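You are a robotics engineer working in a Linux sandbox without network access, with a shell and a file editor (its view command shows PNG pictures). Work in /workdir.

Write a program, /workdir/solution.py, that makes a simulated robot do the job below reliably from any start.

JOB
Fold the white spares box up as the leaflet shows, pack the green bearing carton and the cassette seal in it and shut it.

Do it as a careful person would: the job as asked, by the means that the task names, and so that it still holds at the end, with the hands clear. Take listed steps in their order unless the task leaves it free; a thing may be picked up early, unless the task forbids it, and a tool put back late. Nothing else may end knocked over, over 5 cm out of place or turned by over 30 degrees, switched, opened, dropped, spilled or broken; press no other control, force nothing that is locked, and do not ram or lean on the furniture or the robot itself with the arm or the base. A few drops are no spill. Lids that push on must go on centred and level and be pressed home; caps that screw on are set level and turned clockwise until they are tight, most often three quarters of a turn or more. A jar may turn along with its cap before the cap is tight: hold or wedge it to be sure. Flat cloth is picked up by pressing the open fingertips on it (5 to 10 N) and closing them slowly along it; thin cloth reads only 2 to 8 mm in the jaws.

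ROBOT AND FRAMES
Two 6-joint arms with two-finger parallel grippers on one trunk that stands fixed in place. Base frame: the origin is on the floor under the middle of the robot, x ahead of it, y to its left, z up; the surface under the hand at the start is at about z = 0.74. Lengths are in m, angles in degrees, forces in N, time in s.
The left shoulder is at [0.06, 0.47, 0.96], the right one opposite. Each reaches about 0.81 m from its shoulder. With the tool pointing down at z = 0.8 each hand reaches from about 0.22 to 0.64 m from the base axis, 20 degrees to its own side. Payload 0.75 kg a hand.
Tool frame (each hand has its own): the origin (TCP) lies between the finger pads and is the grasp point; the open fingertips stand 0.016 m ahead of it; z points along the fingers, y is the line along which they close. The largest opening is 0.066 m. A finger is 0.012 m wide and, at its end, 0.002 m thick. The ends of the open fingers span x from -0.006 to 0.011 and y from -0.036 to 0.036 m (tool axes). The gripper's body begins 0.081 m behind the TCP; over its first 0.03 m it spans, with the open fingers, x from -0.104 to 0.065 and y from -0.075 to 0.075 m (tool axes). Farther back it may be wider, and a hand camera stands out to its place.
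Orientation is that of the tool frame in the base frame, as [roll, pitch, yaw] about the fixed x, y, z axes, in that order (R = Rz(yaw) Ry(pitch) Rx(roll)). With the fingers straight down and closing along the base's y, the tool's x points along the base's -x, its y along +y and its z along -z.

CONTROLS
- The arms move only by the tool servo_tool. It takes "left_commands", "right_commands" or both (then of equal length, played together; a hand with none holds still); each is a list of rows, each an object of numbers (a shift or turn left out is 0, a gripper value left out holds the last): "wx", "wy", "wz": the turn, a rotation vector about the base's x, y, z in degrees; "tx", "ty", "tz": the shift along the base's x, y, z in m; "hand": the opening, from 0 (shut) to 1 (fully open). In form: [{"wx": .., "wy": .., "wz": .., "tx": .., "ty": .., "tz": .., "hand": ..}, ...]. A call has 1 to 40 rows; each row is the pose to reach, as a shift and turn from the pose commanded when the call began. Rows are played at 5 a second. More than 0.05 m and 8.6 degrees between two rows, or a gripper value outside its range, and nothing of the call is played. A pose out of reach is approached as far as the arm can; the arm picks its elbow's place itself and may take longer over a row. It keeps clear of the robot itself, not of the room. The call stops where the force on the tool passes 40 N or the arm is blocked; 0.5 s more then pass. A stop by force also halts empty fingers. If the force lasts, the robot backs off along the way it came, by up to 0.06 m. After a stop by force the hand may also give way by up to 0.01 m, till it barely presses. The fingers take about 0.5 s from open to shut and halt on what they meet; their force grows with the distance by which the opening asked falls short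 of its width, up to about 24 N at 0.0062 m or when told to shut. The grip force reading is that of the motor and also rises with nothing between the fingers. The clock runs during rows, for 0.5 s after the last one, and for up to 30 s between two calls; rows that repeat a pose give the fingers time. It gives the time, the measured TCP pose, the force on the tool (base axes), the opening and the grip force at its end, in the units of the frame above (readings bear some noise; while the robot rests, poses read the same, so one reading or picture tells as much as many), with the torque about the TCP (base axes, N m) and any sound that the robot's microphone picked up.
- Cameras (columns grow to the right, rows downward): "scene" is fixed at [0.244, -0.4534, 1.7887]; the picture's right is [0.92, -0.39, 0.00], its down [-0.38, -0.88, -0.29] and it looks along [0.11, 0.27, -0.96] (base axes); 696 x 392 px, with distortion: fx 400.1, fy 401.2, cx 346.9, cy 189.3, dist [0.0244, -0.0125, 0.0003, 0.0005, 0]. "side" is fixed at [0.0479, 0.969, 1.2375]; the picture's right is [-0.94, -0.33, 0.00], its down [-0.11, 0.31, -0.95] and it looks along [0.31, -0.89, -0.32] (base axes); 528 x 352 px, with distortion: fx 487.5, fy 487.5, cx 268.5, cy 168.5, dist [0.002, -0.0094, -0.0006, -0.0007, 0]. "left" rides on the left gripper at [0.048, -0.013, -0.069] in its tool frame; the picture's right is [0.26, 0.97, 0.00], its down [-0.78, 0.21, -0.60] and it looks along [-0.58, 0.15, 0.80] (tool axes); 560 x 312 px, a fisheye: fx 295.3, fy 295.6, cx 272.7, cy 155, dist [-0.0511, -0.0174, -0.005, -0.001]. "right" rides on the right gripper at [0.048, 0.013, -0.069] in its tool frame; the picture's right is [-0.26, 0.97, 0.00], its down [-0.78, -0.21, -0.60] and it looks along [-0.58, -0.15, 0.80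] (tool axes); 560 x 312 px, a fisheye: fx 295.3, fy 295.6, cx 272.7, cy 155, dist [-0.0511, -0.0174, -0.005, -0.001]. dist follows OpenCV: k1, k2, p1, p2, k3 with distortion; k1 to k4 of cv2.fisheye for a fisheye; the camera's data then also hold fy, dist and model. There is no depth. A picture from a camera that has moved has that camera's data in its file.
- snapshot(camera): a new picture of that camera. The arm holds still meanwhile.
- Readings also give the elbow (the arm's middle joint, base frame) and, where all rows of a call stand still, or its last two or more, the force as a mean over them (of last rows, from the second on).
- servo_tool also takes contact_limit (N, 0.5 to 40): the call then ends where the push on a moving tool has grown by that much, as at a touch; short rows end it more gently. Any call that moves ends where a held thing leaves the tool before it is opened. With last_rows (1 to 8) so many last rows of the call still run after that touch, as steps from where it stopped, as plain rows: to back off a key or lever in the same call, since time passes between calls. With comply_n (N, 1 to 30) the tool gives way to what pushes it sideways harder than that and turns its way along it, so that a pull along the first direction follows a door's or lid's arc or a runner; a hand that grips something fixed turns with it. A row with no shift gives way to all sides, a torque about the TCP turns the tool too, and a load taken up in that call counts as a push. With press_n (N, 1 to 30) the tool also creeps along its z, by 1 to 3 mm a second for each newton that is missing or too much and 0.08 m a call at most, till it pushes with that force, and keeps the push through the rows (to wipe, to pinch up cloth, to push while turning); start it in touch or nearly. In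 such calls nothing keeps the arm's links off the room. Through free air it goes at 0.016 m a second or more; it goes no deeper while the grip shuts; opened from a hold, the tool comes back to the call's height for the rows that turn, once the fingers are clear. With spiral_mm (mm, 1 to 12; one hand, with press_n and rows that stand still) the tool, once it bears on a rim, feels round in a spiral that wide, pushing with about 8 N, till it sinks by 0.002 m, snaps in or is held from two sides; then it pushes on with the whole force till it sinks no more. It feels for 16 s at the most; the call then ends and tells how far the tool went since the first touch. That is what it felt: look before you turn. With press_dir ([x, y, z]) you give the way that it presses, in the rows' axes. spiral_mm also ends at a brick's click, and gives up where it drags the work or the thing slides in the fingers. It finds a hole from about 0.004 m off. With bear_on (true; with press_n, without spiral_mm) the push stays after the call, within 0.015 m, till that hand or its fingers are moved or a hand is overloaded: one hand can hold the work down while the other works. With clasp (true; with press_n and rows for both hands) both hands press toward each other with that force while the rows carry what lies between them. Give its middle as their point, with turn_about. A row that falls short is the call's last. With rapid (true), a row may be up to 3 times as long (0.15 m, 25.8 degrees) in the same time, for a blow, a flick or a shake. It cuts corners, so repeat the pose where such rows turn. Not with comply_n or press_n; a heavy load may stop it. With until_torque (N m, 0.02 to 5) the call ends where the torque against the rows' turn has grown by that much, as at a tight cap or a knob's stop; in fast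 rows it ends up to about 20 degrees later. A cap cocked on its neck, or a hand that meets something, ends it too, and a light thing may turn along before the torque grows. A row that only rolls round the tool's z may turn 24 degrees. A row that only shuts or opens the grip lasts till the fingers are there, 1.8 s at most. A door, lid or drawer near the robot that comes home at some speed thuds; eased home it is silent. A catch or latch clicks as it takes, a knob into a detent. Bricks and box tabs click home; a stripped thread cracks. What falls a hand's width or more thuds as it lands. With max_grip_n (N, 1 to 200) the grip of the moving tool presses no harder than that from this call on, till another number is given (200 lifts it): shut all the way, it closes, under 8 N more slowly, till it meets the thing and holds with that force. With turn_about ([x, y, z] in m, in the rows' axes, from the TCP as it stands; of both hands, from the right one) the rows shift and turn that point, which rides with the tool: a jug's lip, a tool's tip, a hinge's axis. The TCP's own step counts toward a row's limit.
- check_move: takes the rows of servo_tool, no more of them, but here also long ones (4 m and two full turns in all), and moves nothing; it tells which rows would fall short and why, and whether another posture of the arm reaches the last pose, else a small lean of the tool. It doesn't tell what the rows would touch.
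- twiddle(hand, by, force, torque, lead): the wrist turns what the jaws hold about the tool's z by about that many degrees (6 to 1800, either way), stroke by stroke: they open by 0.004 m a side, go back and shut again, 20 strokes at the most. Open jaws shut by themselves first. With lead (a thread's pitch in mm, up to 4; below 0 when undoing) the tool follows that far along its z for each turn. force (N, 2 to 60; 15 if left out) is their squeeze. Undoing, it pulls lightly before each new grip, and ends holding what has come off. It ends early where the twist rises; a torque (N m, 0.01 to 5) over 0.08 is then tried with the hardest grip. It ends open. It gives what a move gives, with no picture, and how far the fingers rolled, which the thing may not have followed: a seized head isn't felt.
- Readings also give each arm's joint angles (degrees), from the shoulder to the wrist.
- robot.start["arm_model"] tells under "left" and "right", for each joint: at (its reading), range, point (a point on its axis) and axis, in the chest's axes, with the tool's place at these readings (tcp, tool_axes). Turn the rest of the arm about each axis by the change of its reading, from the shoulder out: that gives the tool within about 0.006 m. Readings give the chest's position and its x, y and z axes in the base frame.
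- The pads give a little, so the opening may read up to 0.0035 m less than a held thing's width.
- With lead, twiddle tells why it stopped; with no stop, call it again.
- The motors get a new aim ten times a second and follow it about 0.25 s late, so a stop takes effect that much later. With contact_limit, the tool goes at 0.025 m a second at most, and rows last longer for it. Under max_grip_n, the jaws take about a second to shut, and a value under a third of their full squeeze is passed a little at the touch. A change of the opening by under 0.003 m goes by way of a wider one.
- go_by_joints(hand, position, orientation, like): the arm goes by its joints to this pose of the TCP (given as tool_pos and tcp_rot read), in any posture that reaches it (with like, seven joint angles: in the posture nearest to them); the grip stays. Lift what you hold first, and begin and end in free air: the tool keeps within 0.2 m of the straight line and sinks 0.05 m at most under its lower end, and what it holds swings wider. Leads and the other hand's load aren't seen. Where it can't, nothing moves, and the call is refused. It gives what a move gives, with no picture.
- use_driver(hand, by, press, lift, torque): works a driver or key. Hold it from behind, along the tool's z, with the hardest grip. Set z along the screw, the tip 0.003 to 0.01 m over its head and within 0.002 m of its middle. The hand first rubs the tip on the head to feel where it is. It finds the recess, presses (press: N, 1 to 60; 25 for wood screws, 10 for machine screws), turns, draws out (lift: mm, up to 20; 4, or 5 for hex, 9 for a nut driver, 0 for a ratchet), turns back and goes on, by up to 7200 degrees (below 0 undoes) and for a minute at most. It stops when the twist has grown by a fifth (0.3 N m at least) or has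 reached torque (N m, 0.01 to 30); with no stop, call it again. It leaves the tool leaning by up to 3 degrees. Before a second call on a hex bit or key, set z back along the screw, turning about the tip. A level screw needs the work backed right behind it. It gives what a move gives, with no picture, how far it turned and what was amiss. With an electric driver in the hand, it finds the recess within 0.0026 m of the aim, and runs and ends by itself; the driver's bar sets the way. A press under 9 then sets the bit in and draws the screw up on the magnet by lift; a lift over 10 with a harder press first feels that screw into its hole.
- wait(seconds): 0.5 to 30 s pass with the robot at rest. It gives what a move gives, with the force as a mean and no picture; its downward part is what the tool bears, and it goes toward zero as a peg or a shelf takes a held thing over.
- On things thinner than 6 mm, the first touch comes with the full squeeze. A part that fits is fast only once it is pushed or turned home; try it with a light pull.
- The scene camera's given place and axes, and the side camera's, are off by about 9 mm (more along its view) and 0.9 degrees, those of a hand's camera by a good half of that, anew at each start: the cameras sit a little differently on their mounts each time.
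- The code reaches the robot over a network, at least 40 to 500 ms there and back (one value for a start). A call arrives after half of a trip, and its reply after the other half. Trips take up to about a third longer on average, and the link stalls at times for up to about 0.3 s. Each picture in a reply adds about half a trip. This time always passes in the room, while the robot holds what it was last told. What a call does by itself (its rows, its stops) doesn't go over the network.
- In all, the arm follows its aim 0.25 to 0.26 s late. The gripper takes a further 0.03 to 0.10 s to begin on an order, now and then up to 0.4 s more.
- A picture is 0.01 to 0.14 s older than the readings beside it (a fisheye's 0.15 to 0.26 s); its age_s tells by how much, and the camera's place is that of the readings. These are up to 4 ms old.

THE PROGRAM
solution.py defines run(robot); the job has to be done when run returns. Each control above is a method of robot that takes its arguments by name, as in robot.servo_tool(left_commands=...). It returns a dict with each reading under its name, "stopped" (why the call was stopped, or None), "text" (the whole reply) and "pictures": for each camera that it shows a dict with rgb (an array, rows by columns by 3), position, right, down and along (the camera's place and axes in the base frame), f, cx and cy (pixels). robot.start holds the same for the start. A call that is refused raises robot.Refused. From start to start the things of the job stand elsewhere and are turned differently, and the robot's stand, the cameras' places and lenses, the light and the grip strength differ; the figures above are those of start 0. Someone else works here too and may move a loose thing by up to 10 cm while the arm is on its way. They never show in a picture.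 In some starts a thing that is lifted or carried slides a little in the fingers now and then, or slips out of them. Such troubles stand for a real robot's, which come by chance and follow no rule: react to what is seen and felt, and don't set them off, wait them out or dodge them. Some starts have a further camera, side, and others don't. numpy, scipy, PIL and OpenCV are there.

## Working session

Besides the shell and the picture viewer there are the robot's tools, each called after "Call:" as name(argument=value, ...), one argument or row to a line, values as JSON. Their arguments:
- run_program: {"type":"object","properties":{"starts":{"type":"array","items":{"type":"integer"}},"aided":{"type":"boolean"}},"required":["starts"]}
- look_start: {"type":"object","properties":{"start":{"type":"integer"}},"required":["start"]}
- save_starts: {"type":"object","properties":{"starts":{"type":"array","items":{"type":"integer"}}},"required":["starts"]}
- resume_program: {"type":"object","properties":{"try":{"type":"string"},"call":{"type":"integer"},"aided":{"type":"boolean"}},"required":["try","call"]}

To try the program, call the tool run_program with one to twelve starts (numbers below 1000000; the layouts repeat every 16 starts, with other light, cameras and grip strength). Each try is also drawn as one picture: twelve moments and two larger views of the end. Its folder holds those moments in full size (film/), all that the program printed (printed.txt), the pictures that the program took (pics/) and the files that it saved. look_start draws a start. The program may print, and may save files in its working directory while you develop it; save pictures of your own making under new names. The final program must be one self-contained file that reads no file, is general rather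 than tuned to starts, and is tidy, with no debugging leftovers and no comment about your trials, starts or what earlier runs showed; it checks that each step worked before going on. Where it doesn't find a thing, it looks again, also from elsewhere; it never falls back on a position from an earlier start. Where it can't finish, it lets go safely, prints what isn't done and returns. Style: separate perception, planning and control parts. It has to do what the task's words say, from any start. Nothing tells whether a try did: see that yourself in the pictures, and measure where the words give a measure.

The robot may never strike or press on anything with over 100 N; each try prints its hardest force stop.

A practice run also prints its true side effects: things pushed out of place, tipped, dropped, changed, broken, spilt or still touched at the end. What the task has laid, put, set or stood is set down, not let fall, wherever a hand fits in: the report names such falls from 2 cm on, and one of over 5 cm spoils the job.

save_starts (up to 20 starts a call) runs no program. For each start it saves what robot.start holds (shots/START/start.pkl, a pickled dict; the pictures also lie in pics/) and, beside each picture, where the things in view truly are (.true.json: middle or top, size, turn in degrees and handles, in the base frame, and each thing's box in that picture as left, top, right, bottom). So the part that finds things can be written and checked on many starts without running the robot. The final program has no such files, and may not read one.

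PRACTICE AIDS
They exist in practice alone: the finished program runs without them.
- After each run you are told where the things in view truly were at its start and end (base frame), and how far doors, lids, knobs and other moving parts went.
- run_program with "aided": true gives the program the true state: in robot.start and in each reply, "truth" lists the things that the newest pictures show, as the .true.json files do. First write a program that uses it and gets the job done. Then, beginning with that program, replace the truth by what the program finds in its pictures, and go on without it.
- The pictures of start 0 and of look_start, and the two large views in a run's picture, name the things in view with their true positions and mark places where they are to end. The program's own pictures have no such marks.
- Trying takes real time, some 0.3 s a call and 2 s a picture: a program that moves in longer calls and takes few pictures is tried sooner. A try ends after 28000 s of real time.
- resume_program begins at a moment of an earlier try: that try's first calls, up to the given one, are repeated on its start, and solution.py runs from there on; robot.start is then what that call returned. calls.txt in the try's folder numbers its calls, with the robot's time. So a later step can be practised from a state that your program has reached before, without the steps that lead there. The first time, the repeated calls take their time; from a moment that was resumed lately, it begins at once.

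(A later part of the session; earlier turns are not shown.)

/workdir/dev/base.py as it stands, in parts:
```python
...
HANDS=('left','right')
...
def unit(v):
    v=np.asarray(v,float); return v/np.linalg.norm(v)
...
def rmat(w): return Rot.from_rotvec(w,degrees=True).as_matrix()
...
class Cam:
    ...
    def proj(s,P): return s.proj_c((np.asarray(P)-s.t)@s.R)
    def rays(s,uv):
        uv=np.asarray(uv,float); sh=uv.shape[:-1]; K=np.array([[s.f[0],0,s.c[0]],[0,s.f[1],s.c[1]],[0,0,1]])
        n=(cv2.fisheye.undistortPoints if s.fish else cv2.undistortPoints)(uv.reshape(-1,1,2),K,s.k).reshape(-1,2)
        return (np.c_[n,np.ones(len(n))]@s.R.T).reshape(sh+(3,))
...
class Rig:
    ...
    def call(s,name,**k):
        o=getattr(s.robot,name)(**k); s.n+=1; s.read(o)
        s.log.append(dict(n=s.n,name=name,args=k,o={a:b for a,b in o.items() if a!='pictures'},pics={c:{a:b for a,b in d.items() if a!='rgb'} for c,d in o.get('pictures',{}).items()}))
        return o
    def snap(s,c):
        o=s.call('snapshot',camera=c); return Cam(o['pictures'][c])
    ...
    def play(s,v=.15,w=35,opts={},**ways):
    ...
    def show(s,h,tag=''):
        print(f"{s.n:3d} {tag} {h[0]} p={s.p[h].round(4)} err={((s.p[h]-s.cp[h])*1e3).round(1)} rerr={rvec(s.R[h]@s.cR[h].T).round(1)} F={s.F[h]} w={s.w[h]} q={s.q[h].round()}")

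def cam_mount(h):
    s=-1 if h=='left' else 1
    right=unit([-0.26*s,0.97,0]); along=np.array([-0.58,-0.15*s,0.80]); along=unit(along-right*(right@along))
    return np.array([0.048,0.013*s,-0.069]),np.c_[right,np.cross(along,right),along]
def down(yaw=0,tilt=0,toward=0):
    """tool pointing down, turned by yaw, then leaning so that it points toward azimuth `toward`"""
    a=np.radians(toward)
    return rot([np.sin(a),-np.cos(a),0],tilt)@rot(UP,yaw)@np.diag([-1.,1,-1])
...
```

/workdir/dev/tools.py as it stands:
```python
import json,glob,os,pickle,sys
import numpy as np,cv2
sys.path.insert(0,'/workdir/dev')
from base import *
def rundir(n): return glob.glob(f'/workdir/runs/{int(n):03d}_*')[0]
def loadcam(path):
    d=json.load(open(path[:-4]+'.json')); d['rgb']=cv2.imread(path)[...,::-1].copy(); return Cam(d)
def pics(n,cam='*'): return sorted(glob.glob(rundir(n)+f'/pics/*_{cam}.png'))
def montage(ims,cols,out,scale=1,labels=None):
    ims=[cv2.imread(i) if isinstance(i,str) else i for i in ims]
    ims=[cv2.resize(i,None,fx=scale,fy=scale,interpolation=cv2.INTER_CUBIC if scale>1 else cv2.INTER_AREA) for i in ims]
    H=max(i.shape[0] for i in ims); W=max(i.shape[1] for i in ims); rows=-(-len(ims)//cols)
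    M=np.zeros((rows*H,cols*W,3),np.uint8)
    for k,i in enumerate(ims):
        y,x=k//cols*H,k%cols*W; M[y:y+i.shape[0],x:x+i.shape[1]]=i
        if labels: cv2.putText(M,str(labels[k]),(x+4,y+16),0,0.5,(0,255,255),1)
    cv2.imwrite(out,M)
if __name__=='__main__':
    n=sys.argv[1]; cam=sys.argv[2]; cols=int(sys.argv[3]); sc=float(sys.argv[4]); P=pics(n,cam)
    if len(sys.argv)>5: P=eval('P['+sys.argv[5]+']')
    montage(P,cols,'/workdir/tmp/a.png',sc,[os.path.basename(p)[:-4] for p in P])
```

```bash
cd /workdir; python -c "
import pickle,numpy as np
np.set_printoptions(precision=1,suppress=True,linewidth=170,formatter={'float':lambda x:f'{x:5.1f}'})
D=pickle.load(open('runs/004_start7/D.pkl','rb'))
R=[d for d in D if d[1]=='right']
for t,h,qc,q,tau,p,cp in R[:64]: print(t[:6].ljust(6),qc,q-qc,tau)
"
```

```text
go     [ 42.5  16.2 108.8  -1.4  50.1  13.3] [ -0.4  -0.6  -0.1   0.9   0.3  -0.8] [  0.1  -1.0  -0.6  -0.1   0.1  -0.0]
wait   [ 42.5  16.2 108.8  -1.4  50.1  13.3] [ -0.4  -0.6  -0.1   0.9   0.2  -0.8] [  0.0  -1.1  -0.7  -0.1   0.1  -0.0]
wait   [ 42.5  16.2 108.8  -1.4  50.1  13.3] [ -0.4  -0.6  -0.0   0.9   0.2  -0.8] [ -0.1  -1.1  -0.8  -0.1   0.0  -0.0]
wait   [ 42.5  16.2 108.8  -1.4  50.1  13.3] [ -0.4  -0.6  -0.0   1.0   0.2  -0.8] [  0.2  -1.0  -0.6   0.0   0.1  -0.0]
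(0, 1, [ 43.3  15.4 108.8  -1.4  50.1  14.1] [ -0.4   0.2  -0.0   0.9   0.4  -0.8] [ -0.3   0.8  -0.3  -0.0  -0.6   0.0]
(0, 1, [ 44.1  14.6 108.8  -1.4  50.1  14.9] [ -0.4   0.7  -0.0   0.8   0.3  -0.7] [ -0.3   0.3  -2.3  -0.0  -1.5   0.1]
(0, 1, [ 44.9  13.8 108.8  -1.4  50.1  15.7] [ -0.5   0.6   0.1   0.8   0.3  -0.8] [  0.1   0.3  -2.0   0.0  -1.3   0.0]
(0, 1, [ 45.7  13.0 108.8  -1.4  50.1  16.5] [ -0.6   0.8   0.1   1.1   0.2  -1.2] [  0.0   0.6  -1.9  -0.1  -1.4  -0.0]
(0, 1, [ 46.5  12.2 108.8  -1.4  50.1  17.3] [ -0.4   0.6   0.2   1.0   0.0  -1.4] [ -0.2   0.1  -2.6  -0.1  -1.6   0.0]
(0, 1, [ 47.3  11.4 108.8  -1.4  50.1  18.1] [ -0.7   0.7   0.2   1.2   0.0  -1.5] [ -0.1   0.5  -1.9  -0.1  -1.2  -0.1]
(0, 1, [ 46.5  12.2 108.8  -1.4  50.1  17.3] [ -0.4  -0.1   0.3   1.2   0.0  -1.2] [ -0.1  -0.2  -1.7   0.0  -0.9   0.0]
(0, 1, [ 45.7  13.0 108.8  -1.4  50.1  16.5] [ -0.1  -0.8   0.3   0.8   0.1  -0.7] [  0.1  -0.5   0.3   0.2   0.3   0.1]
(0, 1, [ 44.9  13.8 108.8  -1.4  50.1  15.7] [ -0.3  -1.1   0.5   0.9  -0.2  -0.9] [  0.3  -0.7  -0.4   0.1  -0.1  -0.0]
(0, 1, [ 44.1  14.6 108.8  -1.4  50.1  14.9] [ -0.3  -1.0   0.5   0.9  -0.2  -1.0] [  0.2  -0.6  -0.0   0.0   0.1  -0.0]
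(0, 1, [ 43.3  15.4 108.8  -1.4  50.1  14.1] [ -0.2  -0.8   0.5   0.8   0.2  -0.8] [  0.2   0.2   2.0   0.2   1.1   0.1]
(0, 1, [ 42.5  16.2 108.8  -1.4  50.1  13.3] [ -0.1  -0.8   0.5   0.9   0.2  -0.8] [  0.1  -0.3   0.7   0.0   0.6  -0.0]
(0, 1, [ 41.7  17.0 108.8  -1.4  50.1  12.5] [ -0.3  -0.9   0.5   1.0   0.2  -0.9] [ -0.3  -0.5   0.5  -0.1   0.5   0.0]
(0, 1, [ 40.9  17.8 108.8  -1.4  50.1  11.7] [ -0.1  -0.9   0.5   1.0  -0.1  -0.8] [ -0.1  -1.0  -0.4  -0.1   0.2  -0.0]
(0, 1, [ 40.1  18.6 108.8  -1.4  50.1  10.9] [ -0.0  -0.8   0.5   0.9  -0.1  -0.6] [ -0.4  -0.9  -0.3  -0.1   0.2   0.0]
(0, 1, [ 39.3  19.4 108.8  -1.4  50.1  10.1] [ -0.2  -0.9   0.5   0.9  -0.3  -0.8] [  0.1  -0.8  -0.1   0.0   0.1  -0.0]
(0, 1, [ 40.1  18.6 108.8  -1.4  50.1  10.9] [ -0.3  -0.0   0.5   0.9   0.0  -0.9] [ -0.1   0.4  -0.6   0.1  -0.5   0.1]
(0, 1, [ 40.9  17.8 108.8  -1.4  50.1  11.7] [ -0.3   0.5   0.5   1.0  -0.1  -1.0] [ -0.1   0.4  -1.9   0.0  -1.3   0.0]
(0, 1, [ 41.7  17.0 108.8  -1.4  50.1  12.5] [ -0.5   0.6   0.5   1.0  -0.0  -1.2] [  0.2   1.1  -1.0  -0.1  -0.9  -0.1]
(0, 1, [ 42.5  16.2 108.8  -1.4  50.1  13.3] [ -0.5   0.5   0.6   1.0  -0.0  -1.3] [  0.1   0.2  -1.7  -0.0  -1.1  -0.0]
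(2, 3) [ 42.5  16.2 108.0  -0.6  50.1  13.3] [ -0.3   0.5   0.9   0.8   0.2  -1.0] [  0.0   1.9   1.4  -0.1   0.0  -0.1]
(2, 3) [ 42.5  16.2 107.2   0.2  50.1  13.3] [ -0.3   0.5   0.9   0.8   0.2  -1.0] [  0.1   1.8   1.2  -0.1  -0.0  -0.0]
(2, 3) [ 42.5  16.2 106.4   1.0  50.1  13.3] [ -0.3   0.4   1.0   0.9   0.2  -1.0] [ -0.3   2.4   1.9  -0.2   0.3  -0.0]
(2, 3) [ 42.5  16.2 105.6   1.8  50.1  13.3] [ -0.3   0.4   1.0   0.8   0.1  -0.8] [  0.4   1.5   1.2   0.0   0.1  -0.1]
(2, 3) [ 42.5  16.2 104.8   2.6  50.1  13.3] [ -0.3   0.4   1.1   0.9   0.2  -0.9] [  0.4   1.7   1.5   0.0   0.3  -0.0]
(2, 3) [ 42.5  16.2 104.0   3.4  50.1  13.3] [ -0.3   0.4   1.0   0.8   0.1  -0.7] [  0.0   1.5   1.4  -0.1   0.4  -0.0]
(2, 3) [ 42.5  16.2 104.8   2.6  50.1  13.3] [ -0.3   0.3   0.3   0.9   0.0  -0.8] [ -0.2   0.1  -2.1   0.1  -1.3   0.0]
(2, 3) [ 42.5  16.2 105.6   1.8  50.1  13.3] [ -0.3   0.3   0.4   1.1  -0.3  -0.8] [ -0.3  -0.2  -2.2   0.1  -1.3   0.1]
(2, 3) [ 42.5  16.2 106.4   1.0  50.1  13.3] [ -0.3   0.3   0.4   1.3  -0.3  -0.9] [ -0.2  -0.2  -2.5   0.1  -1.4   0.1]
(2, 3) [ 42.5  16.2 107.2   0.2  50.1  13.3] [ -0.3   0.3   0.1   0.9  -0.2  -0.8] [ -0.4   0.1  -2.1  -0.1  -1.5   0.1]
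(2, 3) [ 42.5  16.2 108.0  -0.6  50.1  13.3] [ -0.2   0.3  -0.0   1.4   0.3  -1.0] [ -0.1   0.1  -2.1   0.1  -1.4   0.0]
(2, 3) [ 42.5  16.2 108.8  -1.4  50.1  13.3] [ -0.2   0.3   0.2   1.2   0.1  -1.1] [ -0.1   0.1  -2.1   0.1  -1.4   0.1]
(2, 3) [ 42.5  16.2 109.6  -2.2  50.1  13.3] [ -0.3   0.2   0.2   1.2   0.0  -1.1] [ -0.2  -0.0  -2.6   0.0  -1.5   0.1]
(2, 3) [ 42.5  16.2 110.4  -3.0  50.1  13.3] [ -0.3   0.2   0.3   1.0   0.0  -1.0] [  0.3   0.4  -1.6   0.2  -1.3   0.0]
(2, 3) [ 42.5  16.2 111.2  -3.8  50.1  13.3] [ -0.4   0.2  -0.0   1.3   0.3  -1.4] [  0.2   0.3  -2.1   0.1  -1.5   0.0]
(2, 3) [ 42.5  16.2 112.0  -4.6  50.1  13.3] [ -0.4   0.2   0.2   1.2   0.2  -0.9] [  0.1   0.2  -2.6   0.1  -1.6   0.1]
(2, 3) [ 42.5  16.2 111.2  -3.8  50.1  13.3] [ -0.4   0.1   0.8   0.8   0.3  -1.1] [  0.3   1.8   1.3   0.1   0.0  -0.0]
(2, 3) [ 42.5  16.2 110.4  -3.0  50.1  13.3] [ -0.3   0.1   0.9   1.0   0.5  -1.1] [  0.2   1.9   1.6  -0.0   0.3  -0.1]
(2, 3) [ 42.5  16.2 109.6  -2.2  50.1  13.3] [ -0.3   0.1   0.8   1.1   0.5  -1.2] [  0.3   1.1   1.5   0.0   0.6  -0.0]
(2, 3) [ 42.5  16.2 108.8  -1.4  50.1  13.3] [ -0.3   0.1   0.8   0.9   0.5  -1.0] [  0.1   1.3   1.3  -0.1   0.3  -0.1]
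(4,)   [ 42.5  16.2 108.8  -1.4  50.9  13.3] [ -0.3   0.1   0.8   1.0  -0.2  -1.1] [  0.3   1.3   0.6   0.1  -0.2  -0.0]
(4,)   [ 42.5  16.2 108.8  -1.4  51.7  13.3] [ -0.3   0.1   0.8   0.9  -0.1  -1.0] [  0.4   1.1   0.3   0.2  -0.3   0.0]
(4,)   [ 42.5  16.2 108.8  -1.4  52.5  13.3] [ -0.3  -0.0   0.7   0.9  -0.4  -1.0] [ -0.1   0.9  -0.1  -0.0  -0.6   0.0]
(4,)   [ 42.5  16.2 108.8  -1.4  53.3  13.3] [ -0.3  -0.0   0.7   0.7  -0.2  -0.9] [ -0.3   0.7   0.4  -0.0  -0.1   0.0]
(4,)   [ 42.5  16.2 108.8  -1.4  54.1  13.3] [ -0.3  -0.0   0.7   0.8   0.3  -1.1] [  0.1   1.1   1.1  -0.1   0.2  -0.1]
(4,)   [ 42.5  16.2 108.8  -1.4  54.9  13.3] [ -0.3  -0.0   0.7   0.8  -0.1  -0.8] [ -0.1   0.2  -0.4  -0.1  -0.5  -0.0]
(4,)   [ 42.5  16.2 108.8  -1.4  54.1  13.3] [ -0.3  -0.0   0.7   0.8   0.3  -0.8] [  0.0   0.6  -0.1   0.1  -0.1   0.0]
(4,)   [ 42.5  16.2 108.8  -1.4  53.3  13.3] [ -0.4  -0.0   0.6   0.9   0.2  -1.0] [ -0.1   0.7  -0.2  -0.1  -0.3  -0.1]
(4,)   [ 42.5  16.2 108.8  -1.4  52.5  13.3] [ -0.4  -0.0   0.6   0.9   0.6  -1.0] [  0.0   0.7   1.1   0.1   0.5   0.0]
(4,)   [ 42.5  16.2 108.8  -1.4  51.7  13.3] [ -0.4  -0.0   0.6   0.9   0.6  -1.1] [  0.0   0.9   1.1  -0.0   0.5  -0.0]
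(4,)   [ 42.5  16.2 108.8  -1.4  50.9  13.3] [ -0.4  -0.1   0.6   0.9   0.1  -1.2] [  0.1   0.0  -0.9  -0.0  -0.4  -0.0]
(4,)   [ 42.5  16.2 108.8  -1.4  50.1  13.3] [ -0.4  -0.1   0.6   1.0   0.2  -1.2] [ -0.5  -0.0  -0.7  -0.1  -0.3   0.1]
(4,)   [ 42.5  16.2 108.8  -1.4  49.3  13.3] [ -0.4  -0.1   0.6   1.0   0.3  -1.2] [  0.1   0.3  -0.3   0.1  -0.2   0.0]
(4,)   [ 42.5  16.2 108.8  -1.4  48.5  13.3] [ -0.4  -0.1   0.6   1.0   0.4  -1.1] [ -0.2   0.6   0.4   0.0   0.2   0.1]
(4,)   [ 42.5  16.2 108.8  -1.4  47.7  13.3] [ -0.4  -0.1   0.6   1.0   0.4  -1.1] [ -0.3   0.2   0.0  -0.1   0.1   0.0]
(4,)   [ 42.5  16.2 108.8  -1.4  46.9  13.3] [ -0.4  -0.1   0.6   1.0   0.4  -1.0] [ -0.1   0.7   0.7   0.1   0.3   0.0]
(4,)   [ 42.5  16.2 108.8  -1.4  47.7  13.3] [ -0.4  -0.1   0.6   1.0  -0.4  -1.0] [  0.0   0.1  -0.6   0.1  -0.5   0.0]
(4,)   [ 42.5  16.2 108.8  -1.4  48.5  13.3] [ -0.4  -0.1   0.6   1.1  -0.4  -1.2] [  0.3   0.3  -0.8   0.1  -0.7  -0.0]
(4,)   [ 42.5  16.2 108.8  -1.4  49.3  13.3] [ -0.3  -0.1   0.6   1.0   0.3  -1.1] [  0.3   0.6   1.7   0.1   0.8  -0.0]
(4,)   [ 42.5  16.2 108.8  -1.4  50.1  13.3] [ -0.4  -0.1   0.5   1.0  -0.5  -1.1] [  0.1   0.2  -0.6   0.1  -0.5   0.0]
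```

```bash
cd /workdir; cat > solution.py <<'EOF'
import sys, pickle, os
sys.path.insert(0,'/workdir/dev')
from base import *
def run(robot):
    r=Rig(robot)
    try:
        r.play(left=[((0.3,0.35,1.0),down(-30))],right=[((0.39,-0.12,0.83),down(70,30,250))] if 0 else [((0.39,-0.25,0.85),down(20,20,200))])
        for g in (1,.66,.33,0):
            r.play(right=[(None,None,g)]*4); r.show('right'); r.snap('right')
        r.play(right=[((0.25,-0.55,1.0),down(0),1)])
        r.play(left=[((0.38,0.02,0.86),down(-70,0,120))])
        for g in (1,.66,.33,0):
            r.play(left=[(None,None,g)]*4); r.show('left'); r.snap('left')
        c=Cam(robot.start['pictures']['side']); print(c.t,c.R[:,2])
        p=c.t+c.R[:,2]*0.33; p[2]-=0.03; print(p)
        for yaw in(0,-45,-90):
            for g in(0,1):
                try: r.play(left=[(p,down(yaw),g)]*3); r.show('left'); r.snap('side')
                except RuntimeError as e: print(e)
    finally:
        pickle.dump(r.log,open('log.pkl','wb'))
EOF
python -c "
import pickle
for i in range(16):
    s=pickle.load(open(f'shots/{i}/start.pkl','rb'))['pictures']['side']; print(i,s['position'],s['along'],s['f'])"
```

```text
0 [0.0479 0.969  1.2375] [ 0.3125 -0.8928 -0.3243] 487.5
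1 [0.1286 0.755  1.0699] [ 0.3525 -0.9012 -0.2524] 487.5
2 [-0.2417  0.4662  1.2535] [ 0.7535 -0.5068 -0.4188] 487.5
3 [-0.3036  0.2221  1.2329] [ 0.7828 -0.4578 -0.4214] 487.5
4 [0.8793 0.6794 1.218 ] [-0.5071 -0.7545 -0.4167] 480.7
5 [0.164  0.7471 1.2798] [ 0.2626 -0.8099 -0.5245] 487.5
6 [-0.3078  0.4688  1.1288] [ 0.826  -0.4795 -0.2965] 487.5
7 [-0.0872  0.8819  2.02  ] [ 0.3057 -0.4918 -0.8153] 454.3
8 [0.302  0.7432 1.2375] [ 0.1962 -0.8563 -0.4778] 424.1
9 [0.2506 0.7098 1.2453] [ 0.2153 -0.8244 -0.5234] 471.0
10 [0.1902 0.6765 1.1103] [ 0.2898 -0.8976 -0.3321] 487.5
11 [-0.1971 -0.8     1.2747] [ 0.6342  0.6036 -0.4832] 459.0
12 [0.5385 0.7912 1.1738] [-0.0871 -0.9306 -0.3555] 451.7
13 [0.2237 0.6759 1.0862] [ 0.3345 -0.9091 -0.2484] 487.5
14 [-0.2202  0.4403  1.0823] [ 0.7093 -0.6534 -0.2645] 487.5
15 [-0.0948  1.0213  1.1965] [ 0.5816 -0.7727 -0.2542] 487.5
```

```bash
cd /workdir; sed -i 's/c.R\[:,2\]\*0.33/c.R[:,2]*0.42/; s/for yaw in(0,-45,-90)/for yaw in(21,-24,-69)/' solution.py
```

```text
(no output)
```

Call:
run_program(
  starts=[1],
  aided=true,
)

```text
start 1: the program ran to its end; ended at 37 s after 31 calls; force stops 0; side effects: none; picture: runs/005_start1/film.png
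truly, at the start (base frame, m): white spares box middle [0.394, -0.088, 0.741], turned 171.0 degrees; green bearing carton middle [0.385, 0.269, 0.754], turned -137.0 degrees; white spares box inside top [0.394, -0.09, 0.743], turned 171.0 degrees; cassette seal middle [0.446, 0.195, 0.752], turned 40.0 degrees; white spares box right side middle [0.274, -0.069, 0.741], turned to 0.0 degrees (shut 90.0, open 0.0); blue order tray middle [0.415, 0.232, 0.746], turned -140.0 degrees; white spares box back wall middle [0.374, -0.213, 0.741], turned to -0.0 degrees (shut 90.0, open 0.0); white spares box inner wall middle [0.422, 0.093, 0.741], turned to 0.0 degrees (shut 90.0, open 0.0); white spares box right back ear middle [0.255, -0.194, 0.741], turned to 0.0 degrees (shut 90.0, open 0.0); white spares box wall top middle [0.418, 0.065, 0.741], turned to -0.0 degrees (shut 90.0, open 0.0); white spares box front wall middle [0.414, 0.037, 0.741], turned to -0.0 degrees (shut 90.0, open 0.0); white spares box right front ear middle [0.294, 0.057, 0.741], turned to -0.0 degrees (shut 90.0, open 0.0); white spares box left side middle [0.514, -0.107, 0.741], turned to 0.0 degrees (shut 90.0, open 0.0); white spares box left back ear middle [0.495, -0.232, 0.741], turned to 0.0 degrees (shut 90.0, open 0.0); white spares box left front ear middle [0.534, 0.019, 0.741], turned to -0.0 degrees (shut 90.0, open 0.0); white spares box lid middle [0.356, -0.333, 0.741], turned to 0.0 degrees (shut 90.0, open 0.0)
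truly, at the end (base frame, m): white spares box middle [0.394, -0.088, 0.741], turned 171.0 degrees; green bearing carton middle [0.385, 0.269, 0.754], turned -137.0 degrees; white spares box inside top [0.394, -0.09, 0.743], turned 171.0 degrees; cassette seal middle [0.446, 0.195, 0.752], turned 40.0 degrees; teal t-shirt middle [0.422, 0.553, 0.794], its own corners (two of the hem, then the upper outer ends) [[0.482, 0.559, 0.746], [0.471, 0.585, 0.745], [0.503, 0.553, 0.758], [0.461, 0.648, 0.783]], the middle of its top edge [0.403, 0.602, 0.848], 10% lying open; blue order tray middle [0.415, 0.232, 0.746], turned -140.0 degrees; white spares box lid flap middle [0.338, -0.449, 0.741], turned to 0.0 degrees (shut 90.0, open 0.0); white spares box right lid wing middle [0.245, -0.319, 0.741], turned to 0.0 degrees (shut 90.0, open 0.0); grey laundry tote middle [0.53, 0.54, 0.782], turned -180.0 degrees; white spares box lid middle [0.356, -0.333, 0.741], turned to 0.0 degrees (shut 90.0, open 0.0); white spares box right front ear middle [0.294, 0.057, 0.741], turned to -0.0 degrees (shut 90.0, open 0.0); white spares box inner wall middle [0.422, 0.093, 0.741], turned to 0.0 degrees (shut 90.0, open 0.0); white spares box left lid wing middle [0.466, -0.354, 0.741], turned to 0.0 degrees (shut 90.0, open 0.0); white spares box wall top middle [0.418, 0.065, 0.741], turned to -0.0 degrees (shut 90.0, open 0.0); white spares box front wall middle [0.414, 0.037, 0.741], turned to -0.0 degrees (shut 90.0, open 0.0); red t-shirt middle [0.64, 0.531, 0.796], its own corners (two of the hem, then the upper outer ends) [[0.701, 0.468, 0.745], [0.694, 0.516, 0.746], [0.643, 0.65, 0.745], [0.735, 0.531, 0.745]], the middle of its top edge [0.634, 0.599, 0.817], 12% lying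 open
truly, parts that move: white spares box right side turns from 90 (shut) to 0 (open) degrees: 0 at the start, 0 to 0 on the way, 0 at the end; white spares box back wall turns from 90 (shut) to 0 (open) degrees: -0 at the start, -0 to -0 on the way, -0 at the end; white spares box inner wall turns from 90 (shut) to 0 (open) degrees: 0 at the start, 0 to 0 on the way, 0 at the end; white spares box right back ear turns from 90 (shut) to 0 (open) degrees: 0 at the start, 0 to 0 on the way, 0 at the end; white spares box wall top turns from 90 (shut) to 0 (open) degrees: -0 at the start, -0 to -0 on the way, -0 at the end; white spares box front wall turns from 90 (shut) to 0 (open) degrees: -0 at the start, -0 to -0 on the way, -0 at the end; white spares box right front ear turns from 90 (shut) to 0 (open) degrees: -0 at the start, -0 to -0 on the way, -0 at the end; white spares box left side turns from 90 (shut) to 0 (open) degrees: 0 at the start, 0 to 0 on the way, 0 at the end
  2  r p=[ 0.39   -0.2482  0.8558] err=[0.  1.8 5.8] rerr=[ 0.9 -0.4 -0.5] F=[-1.3 -1.2  1.9] w=0.0659 q=[32. 30. 90.  5. 79. 10.]
  4  r p=[ 0.3895 -0.249   0.8544] err=[-0.5  1.   4.4] rerr=[ 0.8 -0.2 -0.4] F=[-2.4 -0.5  1.8] w=0.0441 q=[32. 30. 90.  5. 80. 10.]
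  6  r p=[ 0.3893 -0.249   0.8543] err=[-0.7  1.   4.3] rerr=[ 0.8 -0.  -0.4] F=[-1.5 -0.4  0.7] w=0.0221 q=[32. 30. 90.  5. 80. 10.]
  8  r p=[ 0.3893 -0.2493  0.8541] err=[-0.7  0.7  4.1] rerr=[ 0.8 -0.  -0.4] F=[1.4 0.3 2.3] w=0.0 q=[32. 30. 90.  5. 80. 10.]
 12  l p=[0.3776 0.0221 0.8583] err=[-2.4  2.1 -1.7] rerr=[-0.1  0.8  0.2] F=[-7.3 10.5 -0.2] w=0.0659 q=[ 54.  46.  56.   1.  78. -16.]
 14  l p=[0.3778 0.022  0.8582] err=[-2.2  2.  -1.8] rerr=[-0.1  0.8  0.1] F=[-7.3  8.5 -0.3] w=0.0441 q=[ 54.  46.  56.   1.  78. -16.]
 16  l p=[0.378  0.0219 0.858 ] err=[-2.   1.9 -2. ] rerr=[-0.1  0.8  0.1] F=[-6.5  9.8  0.5] w=0.0221 q=[ 54.  46.  56.   1.  78. -16.]
 18  l p=[0.3779 0.0216 0.8584] err=[-2.1  1.6 -1.6] rerr=[-0.   0.9  0.2] F=[-3.4  4.4  1.3] w=0.0 q=[ 54.  46.  56.   1.  78. -16.]
[0.1286 0.755  1.0699] [ 0.35249147 -0.90114537 -0.25236241]
[0.27664642 0.37651894 0.93390779]
 20  l p=[0.2772 0.3733 0.9355] err=[ 0.6 -3.2  1.6] rerr=[-0.1 -0.4 -0.2] F=[ 5.8 -3.2 -0.1] w=0.0 q=[ 24. -18. 133.  -0.  64.  45.]
 22  l p=[0.2773 0.3733 0.9356] err=[ 0.7 -3.2  1.7] rerr=[-0.1 -0.4 -0.1] F=[-2.5  1.  -0.1] w=0.0657 q=[ 24. -18. 133.  -0.  64.  45.]
 24  l p=[0.2767 0.3758 0.9361] err=[ 0.1 -0.7  2.2] rerr=[-0.7  0.2  0.3] F=[ 3.7 -2.  -1. ] w=0.0 q=[ 23. -18. 133.   1.  65.  -1.]
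 26  l p=[0.2758 0.376  0.9361] err=[-0.8 -0.5  2.2] rerr=[-0.6  0.4  0. ] F=[ 3.7 -1.1 -0.5] w=0.0657 q=[ 23. -18. 133.   1.  65.  -2.]
 28  l p=[0.2742 0.3767 0.9366] err=[-2.4  0.2  2.7] rerr=[-0.7  1.1  0.1] F=[-4.   2.1 -2.5] w=0.0 q=[ 23. -18. 133.   1.  66. -47.]
 30  l p=[0.2742 0.3767 0.9367] err=[-2.4  0.2  2.8] rerr=[-0.7  1.1  0.1] F=[-0.2  0.5 -0.2] w=0.0657 q=[ 23. -18. 133.   1.  66. -47.]
```

```bash
cd /workdir; python -c "
import sys; sys.path.insert(0,'dev')
from tools import *
montage(pics(5,'side')[1:]+pics(5,'right')[1:4]+pics(5,'left')[1:4],3,'tmp/a.png',1)"
```

```text
(no output)
```

View /workdir/tmp/a.png

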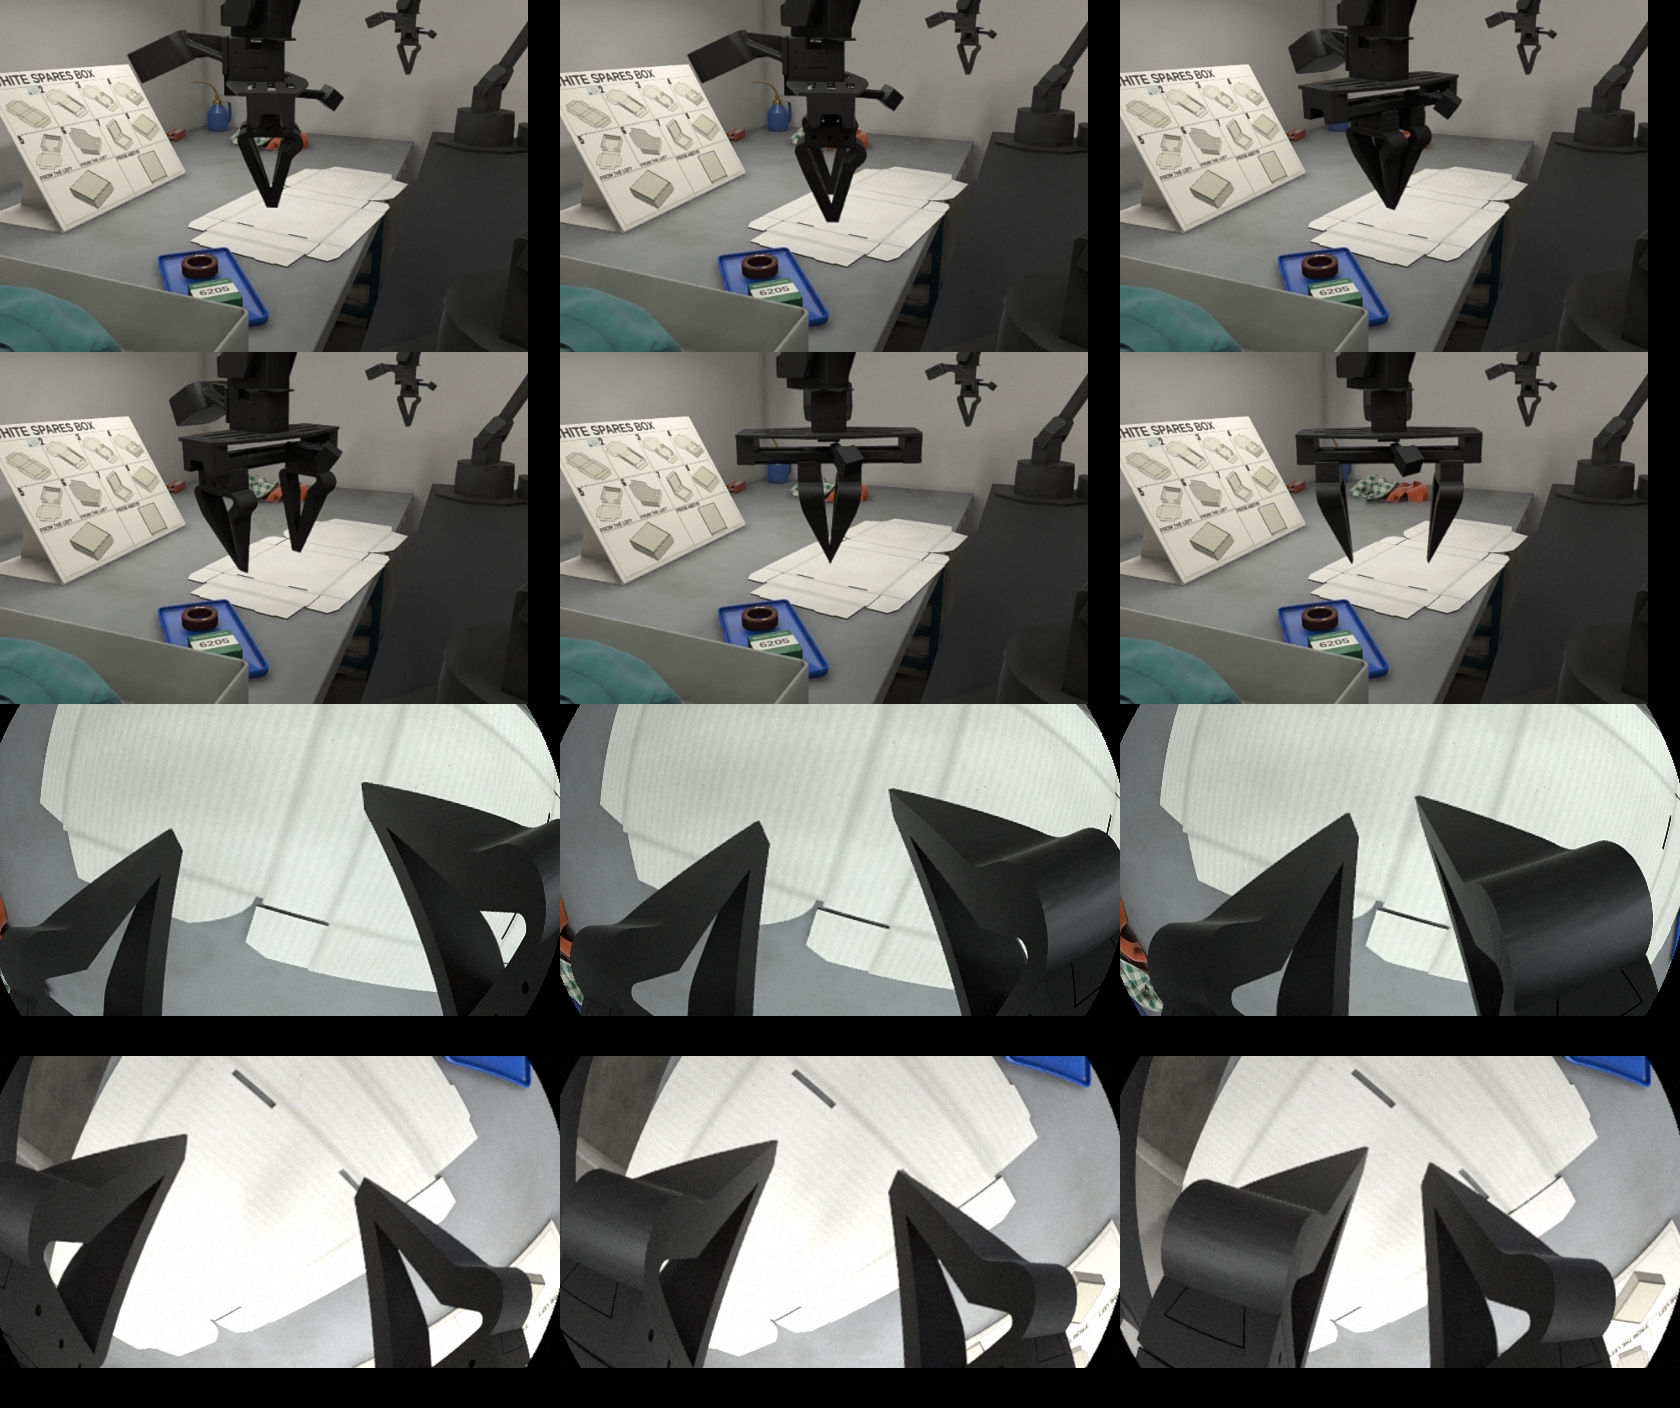

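```bash
cd /workdir; cat > tmp/tips.py <<'EOF'
import sys; sys.path.insert(0,'/workdir/dev')
from tools import *
from scipy.ndimage import map_coordinates
np.set_printoptions(precision=1,suppress=True,linewidth=170)
def corners(rgb,h):
    g=rgb.mean(2).astype(np.float32); G=cv2.resize(g,None,fx=4,fy=4,interpolation=cv2.INTER_CUBIC)
    m=(G<(np.percentile(g,80)+30)/2*0.95).astype(np.uint8); m[:40*4]=0
    n,L,st,_=cv2.connectedComponentsWithStats(m); out=[]
    for i in sorted(sorted(range(1,n),key=lambda i:-st[i,4])[:2],key=lambda i:st[i,0]):
        ys,xs=np.nonzero(L==i); k=(xs>130*4)&(xs<420*4); xs,ys=xs[k],ys[k]
        side=1 if not out else -1
        j=np.argmin(ys-0.2*side*xs); a=np.array([xs[j],ys[j]])
        k=ys<a[1]+40*4; xs,ys=xs[k],ys[k]; j=np.argmax(side*xs-(0.1 if (side==1)==(h=='right') else -0.28)*ys); b=np.array([xs[j],ys[j]])
        out.append([(a+.5)/4-.5,(b+.5)/4-.5])
    return np.array(out)
for h in HANDS:
    pm,Rm=cam_mount(h); C=[]
    for p in pics(5,h)[1:4]:
        c=loadcam(p); c.R,c.t=Rm,pm; C.append(corners(c.rgb,h))
    C=np.array(C); W=np.array([.0659,.0441,.0221])
    for f,s in((0,-1),(1,1)):
        for k in range(2):
            d=c.rays(C[:,f,k]); d/=np.linalg.norm(d,axis=1)[:,None]
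            A=np.vstack([np.eye(3)-np.outer(x,x) for x in d]); b=np.concatenate([(np.eye(3)-np.outer(x,x))@(pm-[0,s*w/2,0]) for x,w in zip(d,W)])
            X=np.linalg.lstsq(A,b,rcond=None)[0]; print(h,f,k,X*1e3,np.abs(A@X-b).max()*1e3,C[:,f,k].ravel())
ims=[cv2.imread(f'shots/{i}/pics/000_right.png')[50:170,120:420] for i in range(16)]
montage(ims,4,'tmp/a.png',1.3)
EOF
python tmp/tips.py
```

```text
left 0 0 [ 34.9   8.9 -42.5] 5.040859962845419 [184.4  77.9 215.6  84.1 244.9  90.6]
left 0 1 [ 34.8  14.4 -42.6] 4.99250931363078 [183.9 102.9 212.9 108.1 241.9 115.9]
left 1 0 [ 32.5 -27.2 -35.8] 4.801985320115789 [340.4 115.4 337.9 114.1 309.1 106.6]
left 1 1 [ 32.3 -32.7 -37.4] 5.850520415435871 [339.9 116.1 328.1 135.6 301.1 128.4]
right 0 0 [ 37.6  28.9 -48.1] 4.169448069668763 [171.1 124.6 198.6 116.6 228.6 108.6]
right 0 1 [ 36.9  34.3 -48.5] 5.698741516943197 [182.1 146.1 209.4 139.6 238.1 132.1]
right 1 0 [ 35.5  -9.  -44. ] 5.012142357536526 [363.4  77.9 331.4  84.1 298.6  91.1]
right 1 1 [ 34.7 -14.3 -44.5] 5.255032276776768 [363.6 104.9 332.9 111.6 300.4 116.9]
```

View /workdir/tmp/a.png

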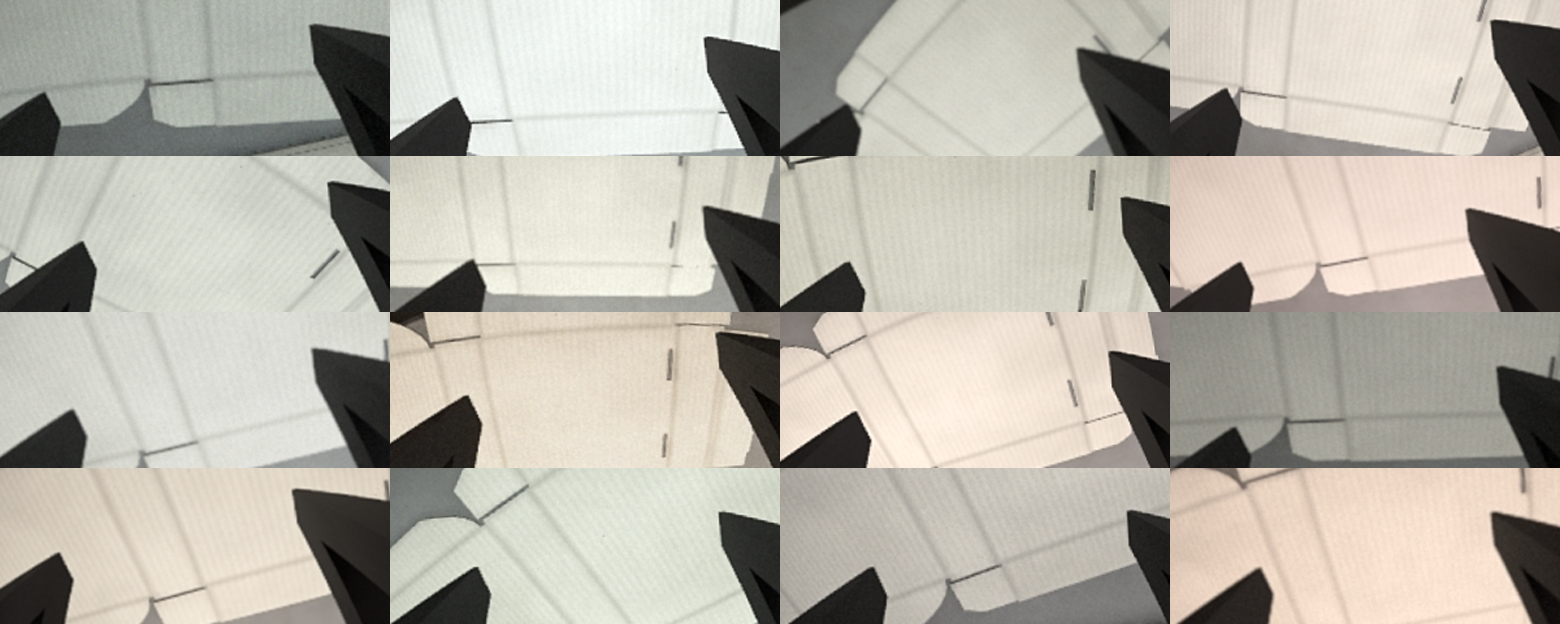

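```bash
cd /workdir; sed -i 's/uv=np.asarray(uv,float); sh=/uv=np.ascontiguousarray(uv,float); sh=/' dev/base.py; python tmp/tips.py
```

```text
left 0 0 [ 4.9 -0.2 24.2] 0.35328198870845406 [184.4  77.9 215.6  84.1 244.9  90.6]
left 0 1 [-4.8  0.8 23.9] 0.22695045500303618 [183.9 102.9 212.9 108.1 241.9 115.9]
left 1 0 [-14.6  12.5  65.7] 4.329697688641121 [340.4 115.4 337.9 114.1 309.1 106.6]
left 1 1 [-0.9 -2.7 22.6] 5.048330614694244 [339.9 116.1 328.1 135.6 301.1 128.4]
right 0 0 [ 8.6 -1.4 16. ] 0.04275056290228667 [171.1 124.6 198.6 116.6 228.6 108.6]
right 0 1 [-0.9 -1.2 15.7] 0.10223139826223085 [182.1 146.1 209.4 139.6 238.1 132.1]
right 1 0 [ 7.7 -0.2 18.1] 0.04356120413373087 [363.4  77.9 331.4  84.1 298.6  91.1]
right 1 1 [-1.3 -1.6 16.5] 0.3060649553557572 [363.6 104.9 332.9 111.6 300.4 116.9]
```

```bash
cd /workdir; cat > tmp/fing.py <<'EOF'
import sys; sys.path.insert(0,'/workdir/dev')
from tools import *
from scipy.ndimage import map_coordinates, gaussian_filter
from scipy.optimize import least_squares
np.set_printoptions(precision=3,suppress=True,linewidth=170)
def edges(x,w):
    hw,y0,y1,bx,by,cx,cy=x; P=[];D=[]
    for s in(-1,1):
        f=lambda a,b,c:np.array([a,s*(w*500+b),c])/1e3
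        for a,b,n,lo in((f(hw,y0,16),f(-hw,y0,16),5,.2),(f(-hw,y0,16),f(-hw-30*bx,y0+30*by,-14),14,.08),(f(hw,y1,16),f(hw+30*cx,y1+30*cy,-14),14,.08)):
            for u in np.linspace(lo,1-lo,n): P.append(a+(b-a)*u); D.append(unit(b-a))
    return np.array(P),np.array(D)
V=[]
for hi,h in enumerate(HANDS):
    for p,w in zip(pics(5,h)[1:3],[.0659,.0441]):
        c=loadcam(p); V.append((hi,h,c,w,gaussian_filter(c.rgb.mean(2),.6)))
x=np.r_[4.75,0,1,.25,.05,.35,.3, 0,0,-8,0,0,0, -3.8,0,0,0,0,0.]
def setc(c,h,hi,x):
    pm,Rm=cam_mount(h); d=x[7+6*hi:13+6*hi]; c.t=pm+d[:3]/1e3; c.R=rmat(d[3:])@Rm
for rng in(14,10,6,4,3,3):
    M=[]
    for hi,h,c,w,g in V:
        setc(c,h,hi,x); P,D=edges(x[:7],w); uv=c.proj(P); t=c.proj(P+D*1e-3)-uv; n=np.c_[-t[:,1],t[:,0]]; n/=np.linalg.norm(n,axis=1)[:,None]
        s=np.arange(-rng-1,rng+1.01,.1); S=uv[:,None]+n[:,None]*s[None,:,None]; pr=map_coordinates(g,[S[...,1],S[...,0]],order=3); e=np.abs(pr[:,20:]-pr[:,:-20])
        M.append((uv+n*s[10:-10][e.argmax(1)][:,None],n,e.max(1)>25))
    def res(x):
        r=[]
        for (hi,h,c,w,g),(tg,n,ok) in zip(V,M):
            setc(c,h,hi,x); r.append(((c.proj(edges(x[:7],w)[0])-tg)*n).sum(1)*ok)
        return np.r_[np.concatenate(r),x[10:13]/.5,x[16:19]/.5]
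    o=least_squares(res,x,loss='cauchy',f_scale=rng/6); x=o.x; print(x,np.median(np.abs(o.fun)))
out=[]
for hi,h,c,w,g in V:
    setc(c,h,hi,x); im=cv2.resize(c.rgb[...,::-1],None,fx=2,fy=2)
    for u in c.proj(edges(x[:7],w)[0]): cv2.circle(im,tuple((u*2+.5).round().astype(int)),1,(0,0,255),-1)
    out.append(im[100:500,200:950])
montage(out,2,'tmp/a.png')
EOF
python tmp/fing.py
```

```text
[ 5.15  -0.367 -0.534  0.363  0.103  0.188  0.609 -1.076 -0.492 -6.808  0.045  0.065  0.198 -3.928  1.052  0.508 -0.016 -0.067 -0.358] 0.10349826678267429
[ 4.828 -0.294  2.326  0.36   0.101  0.208  0.391 -0.714 -0.482 -7.035  0.098  0.116  0.138 -3.503  1.246  0.317 -0.017 -0.11  -0.187] 0.0972900052532437
[ 4.836 -0.314  1.797  0.361  0.102  0.2    0.443 -0.775 -0.484 -6.999  0.084  0.135  0.15  -3.51   1.192  0.353 -0.029 -0.131 -0.218] 0.09869326169125914
[ 4.826 -0.314  1.845  0.36   0.101  0.203  0.433 -0.77  -0.45  -7.026  0.105  0.142  0.152 -3.517  1.243  0.376 -0.013 -0.134 -0.186] 0.09365801734933163
[ 4.824 -0.307  1.863  0.359  0.101  0.205  0.429 -0.756 -0.446 -7.055  0.111  0.143  0.15  -3.493  1.225  0.344 -0.024 -0.134 -0.194] 0.09981798773952019
[ 4.815 -0.317  1.897  0.361  0.102  0.204  0.432 -0.777 -0.432 -7.032  0.11   0.156  0.162 -3.489  1.219  0.383 -0.019 -0.143 -0.202] 0.09766945616981415
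```

View /workdir/tmp/a.png

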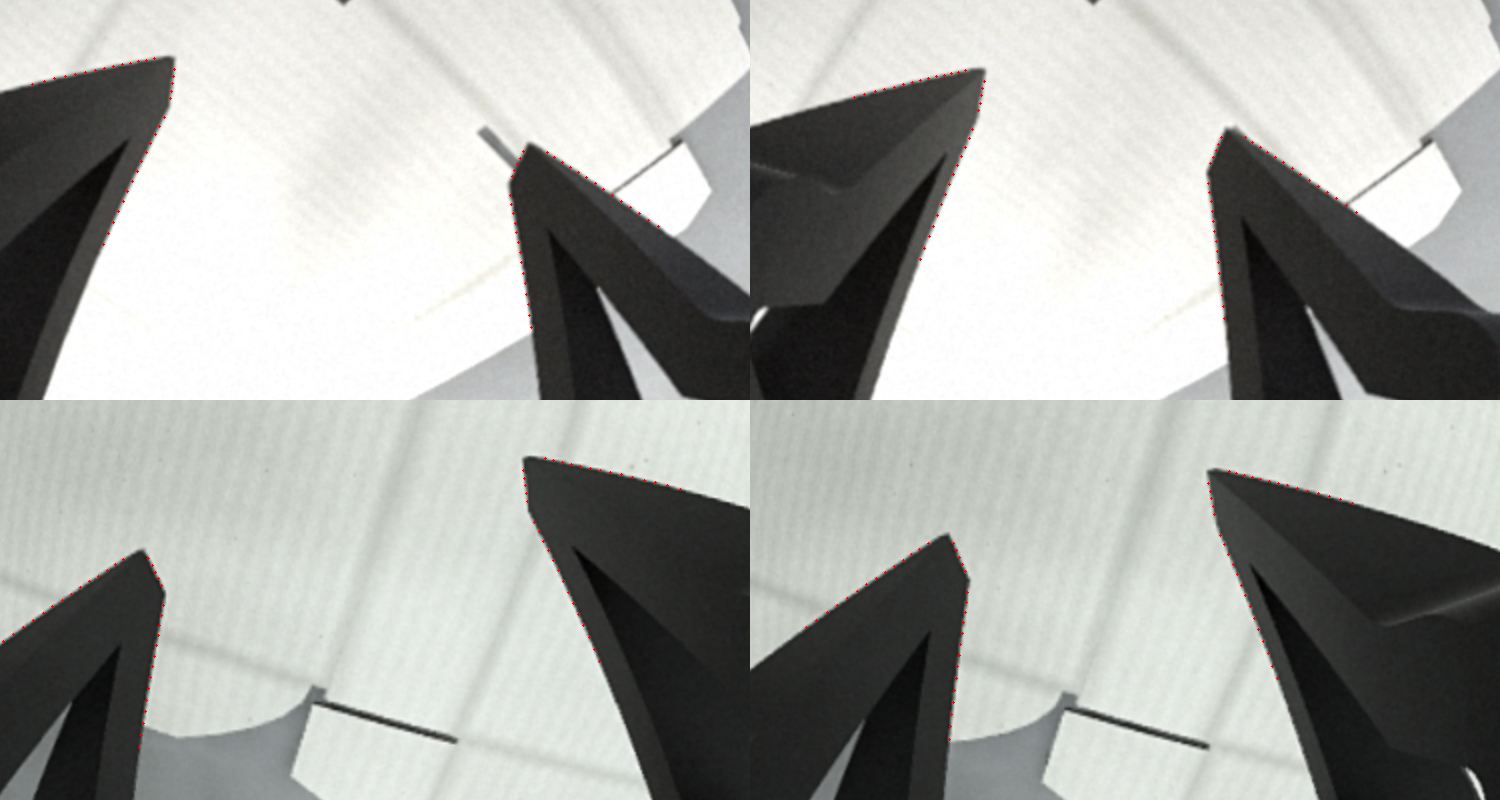

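```bash
cd /workdir; cat > solution.py <<'EOF'
import sys, pickle, os
sys.path.insert(0,'/workdir/dev')
from base import *
def run(robot):
    r=Rig(robot); rng=np.random.default_rng(int(r.p['left'][0]*1e4)); D=[]
    def rec(tag):
        D.append((tag,{h:(r.cp[h].copy(),r.cR[h].copy(),r.p[h].copy(),r.R[h].copy(),r.q[h].copy(),r.F[h].copy()) for h in HANDS}))
    rec('start')
    try:
        for k in range(14):
            while True:
                T={}
                for h,s in(('left',1),('right',-1)):
                    p=np.array([rng.uniform(.28,.52),s*rng.uniform(.13,.3)-(0.1 if s<0 else .03),rng.uniform(.86,.92)]); az=np.degrees(np.arctan2(p[1]-.47*s,p[0]-.06))
                    T[h]=(p,down(az+rng.uniform(-60,60),rng.uniform(0,30),az+rng.uniform(-80,80)))
                try: r.play(**{h:[T[h]] for h in HANDS}); break
                except RuntimeError: pass
            rec('big'); r.call('wait',seconds=0.6); rec('wait')
            for i in range(8):
                a=rng.choice([.004,.01,.025])
                try: r.play(v=0.05,**{h:[(r.cp[h]+unit(rng.normal(size=3))*a,r.cR[h])] for h in HANDS}); rec('small')
                except RuntimeError: pass
    finally:
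        pickle.dump((robot.start['arm_model'],D),open('D.pkl','wb'))
EOF
```

```text
(no output)
```

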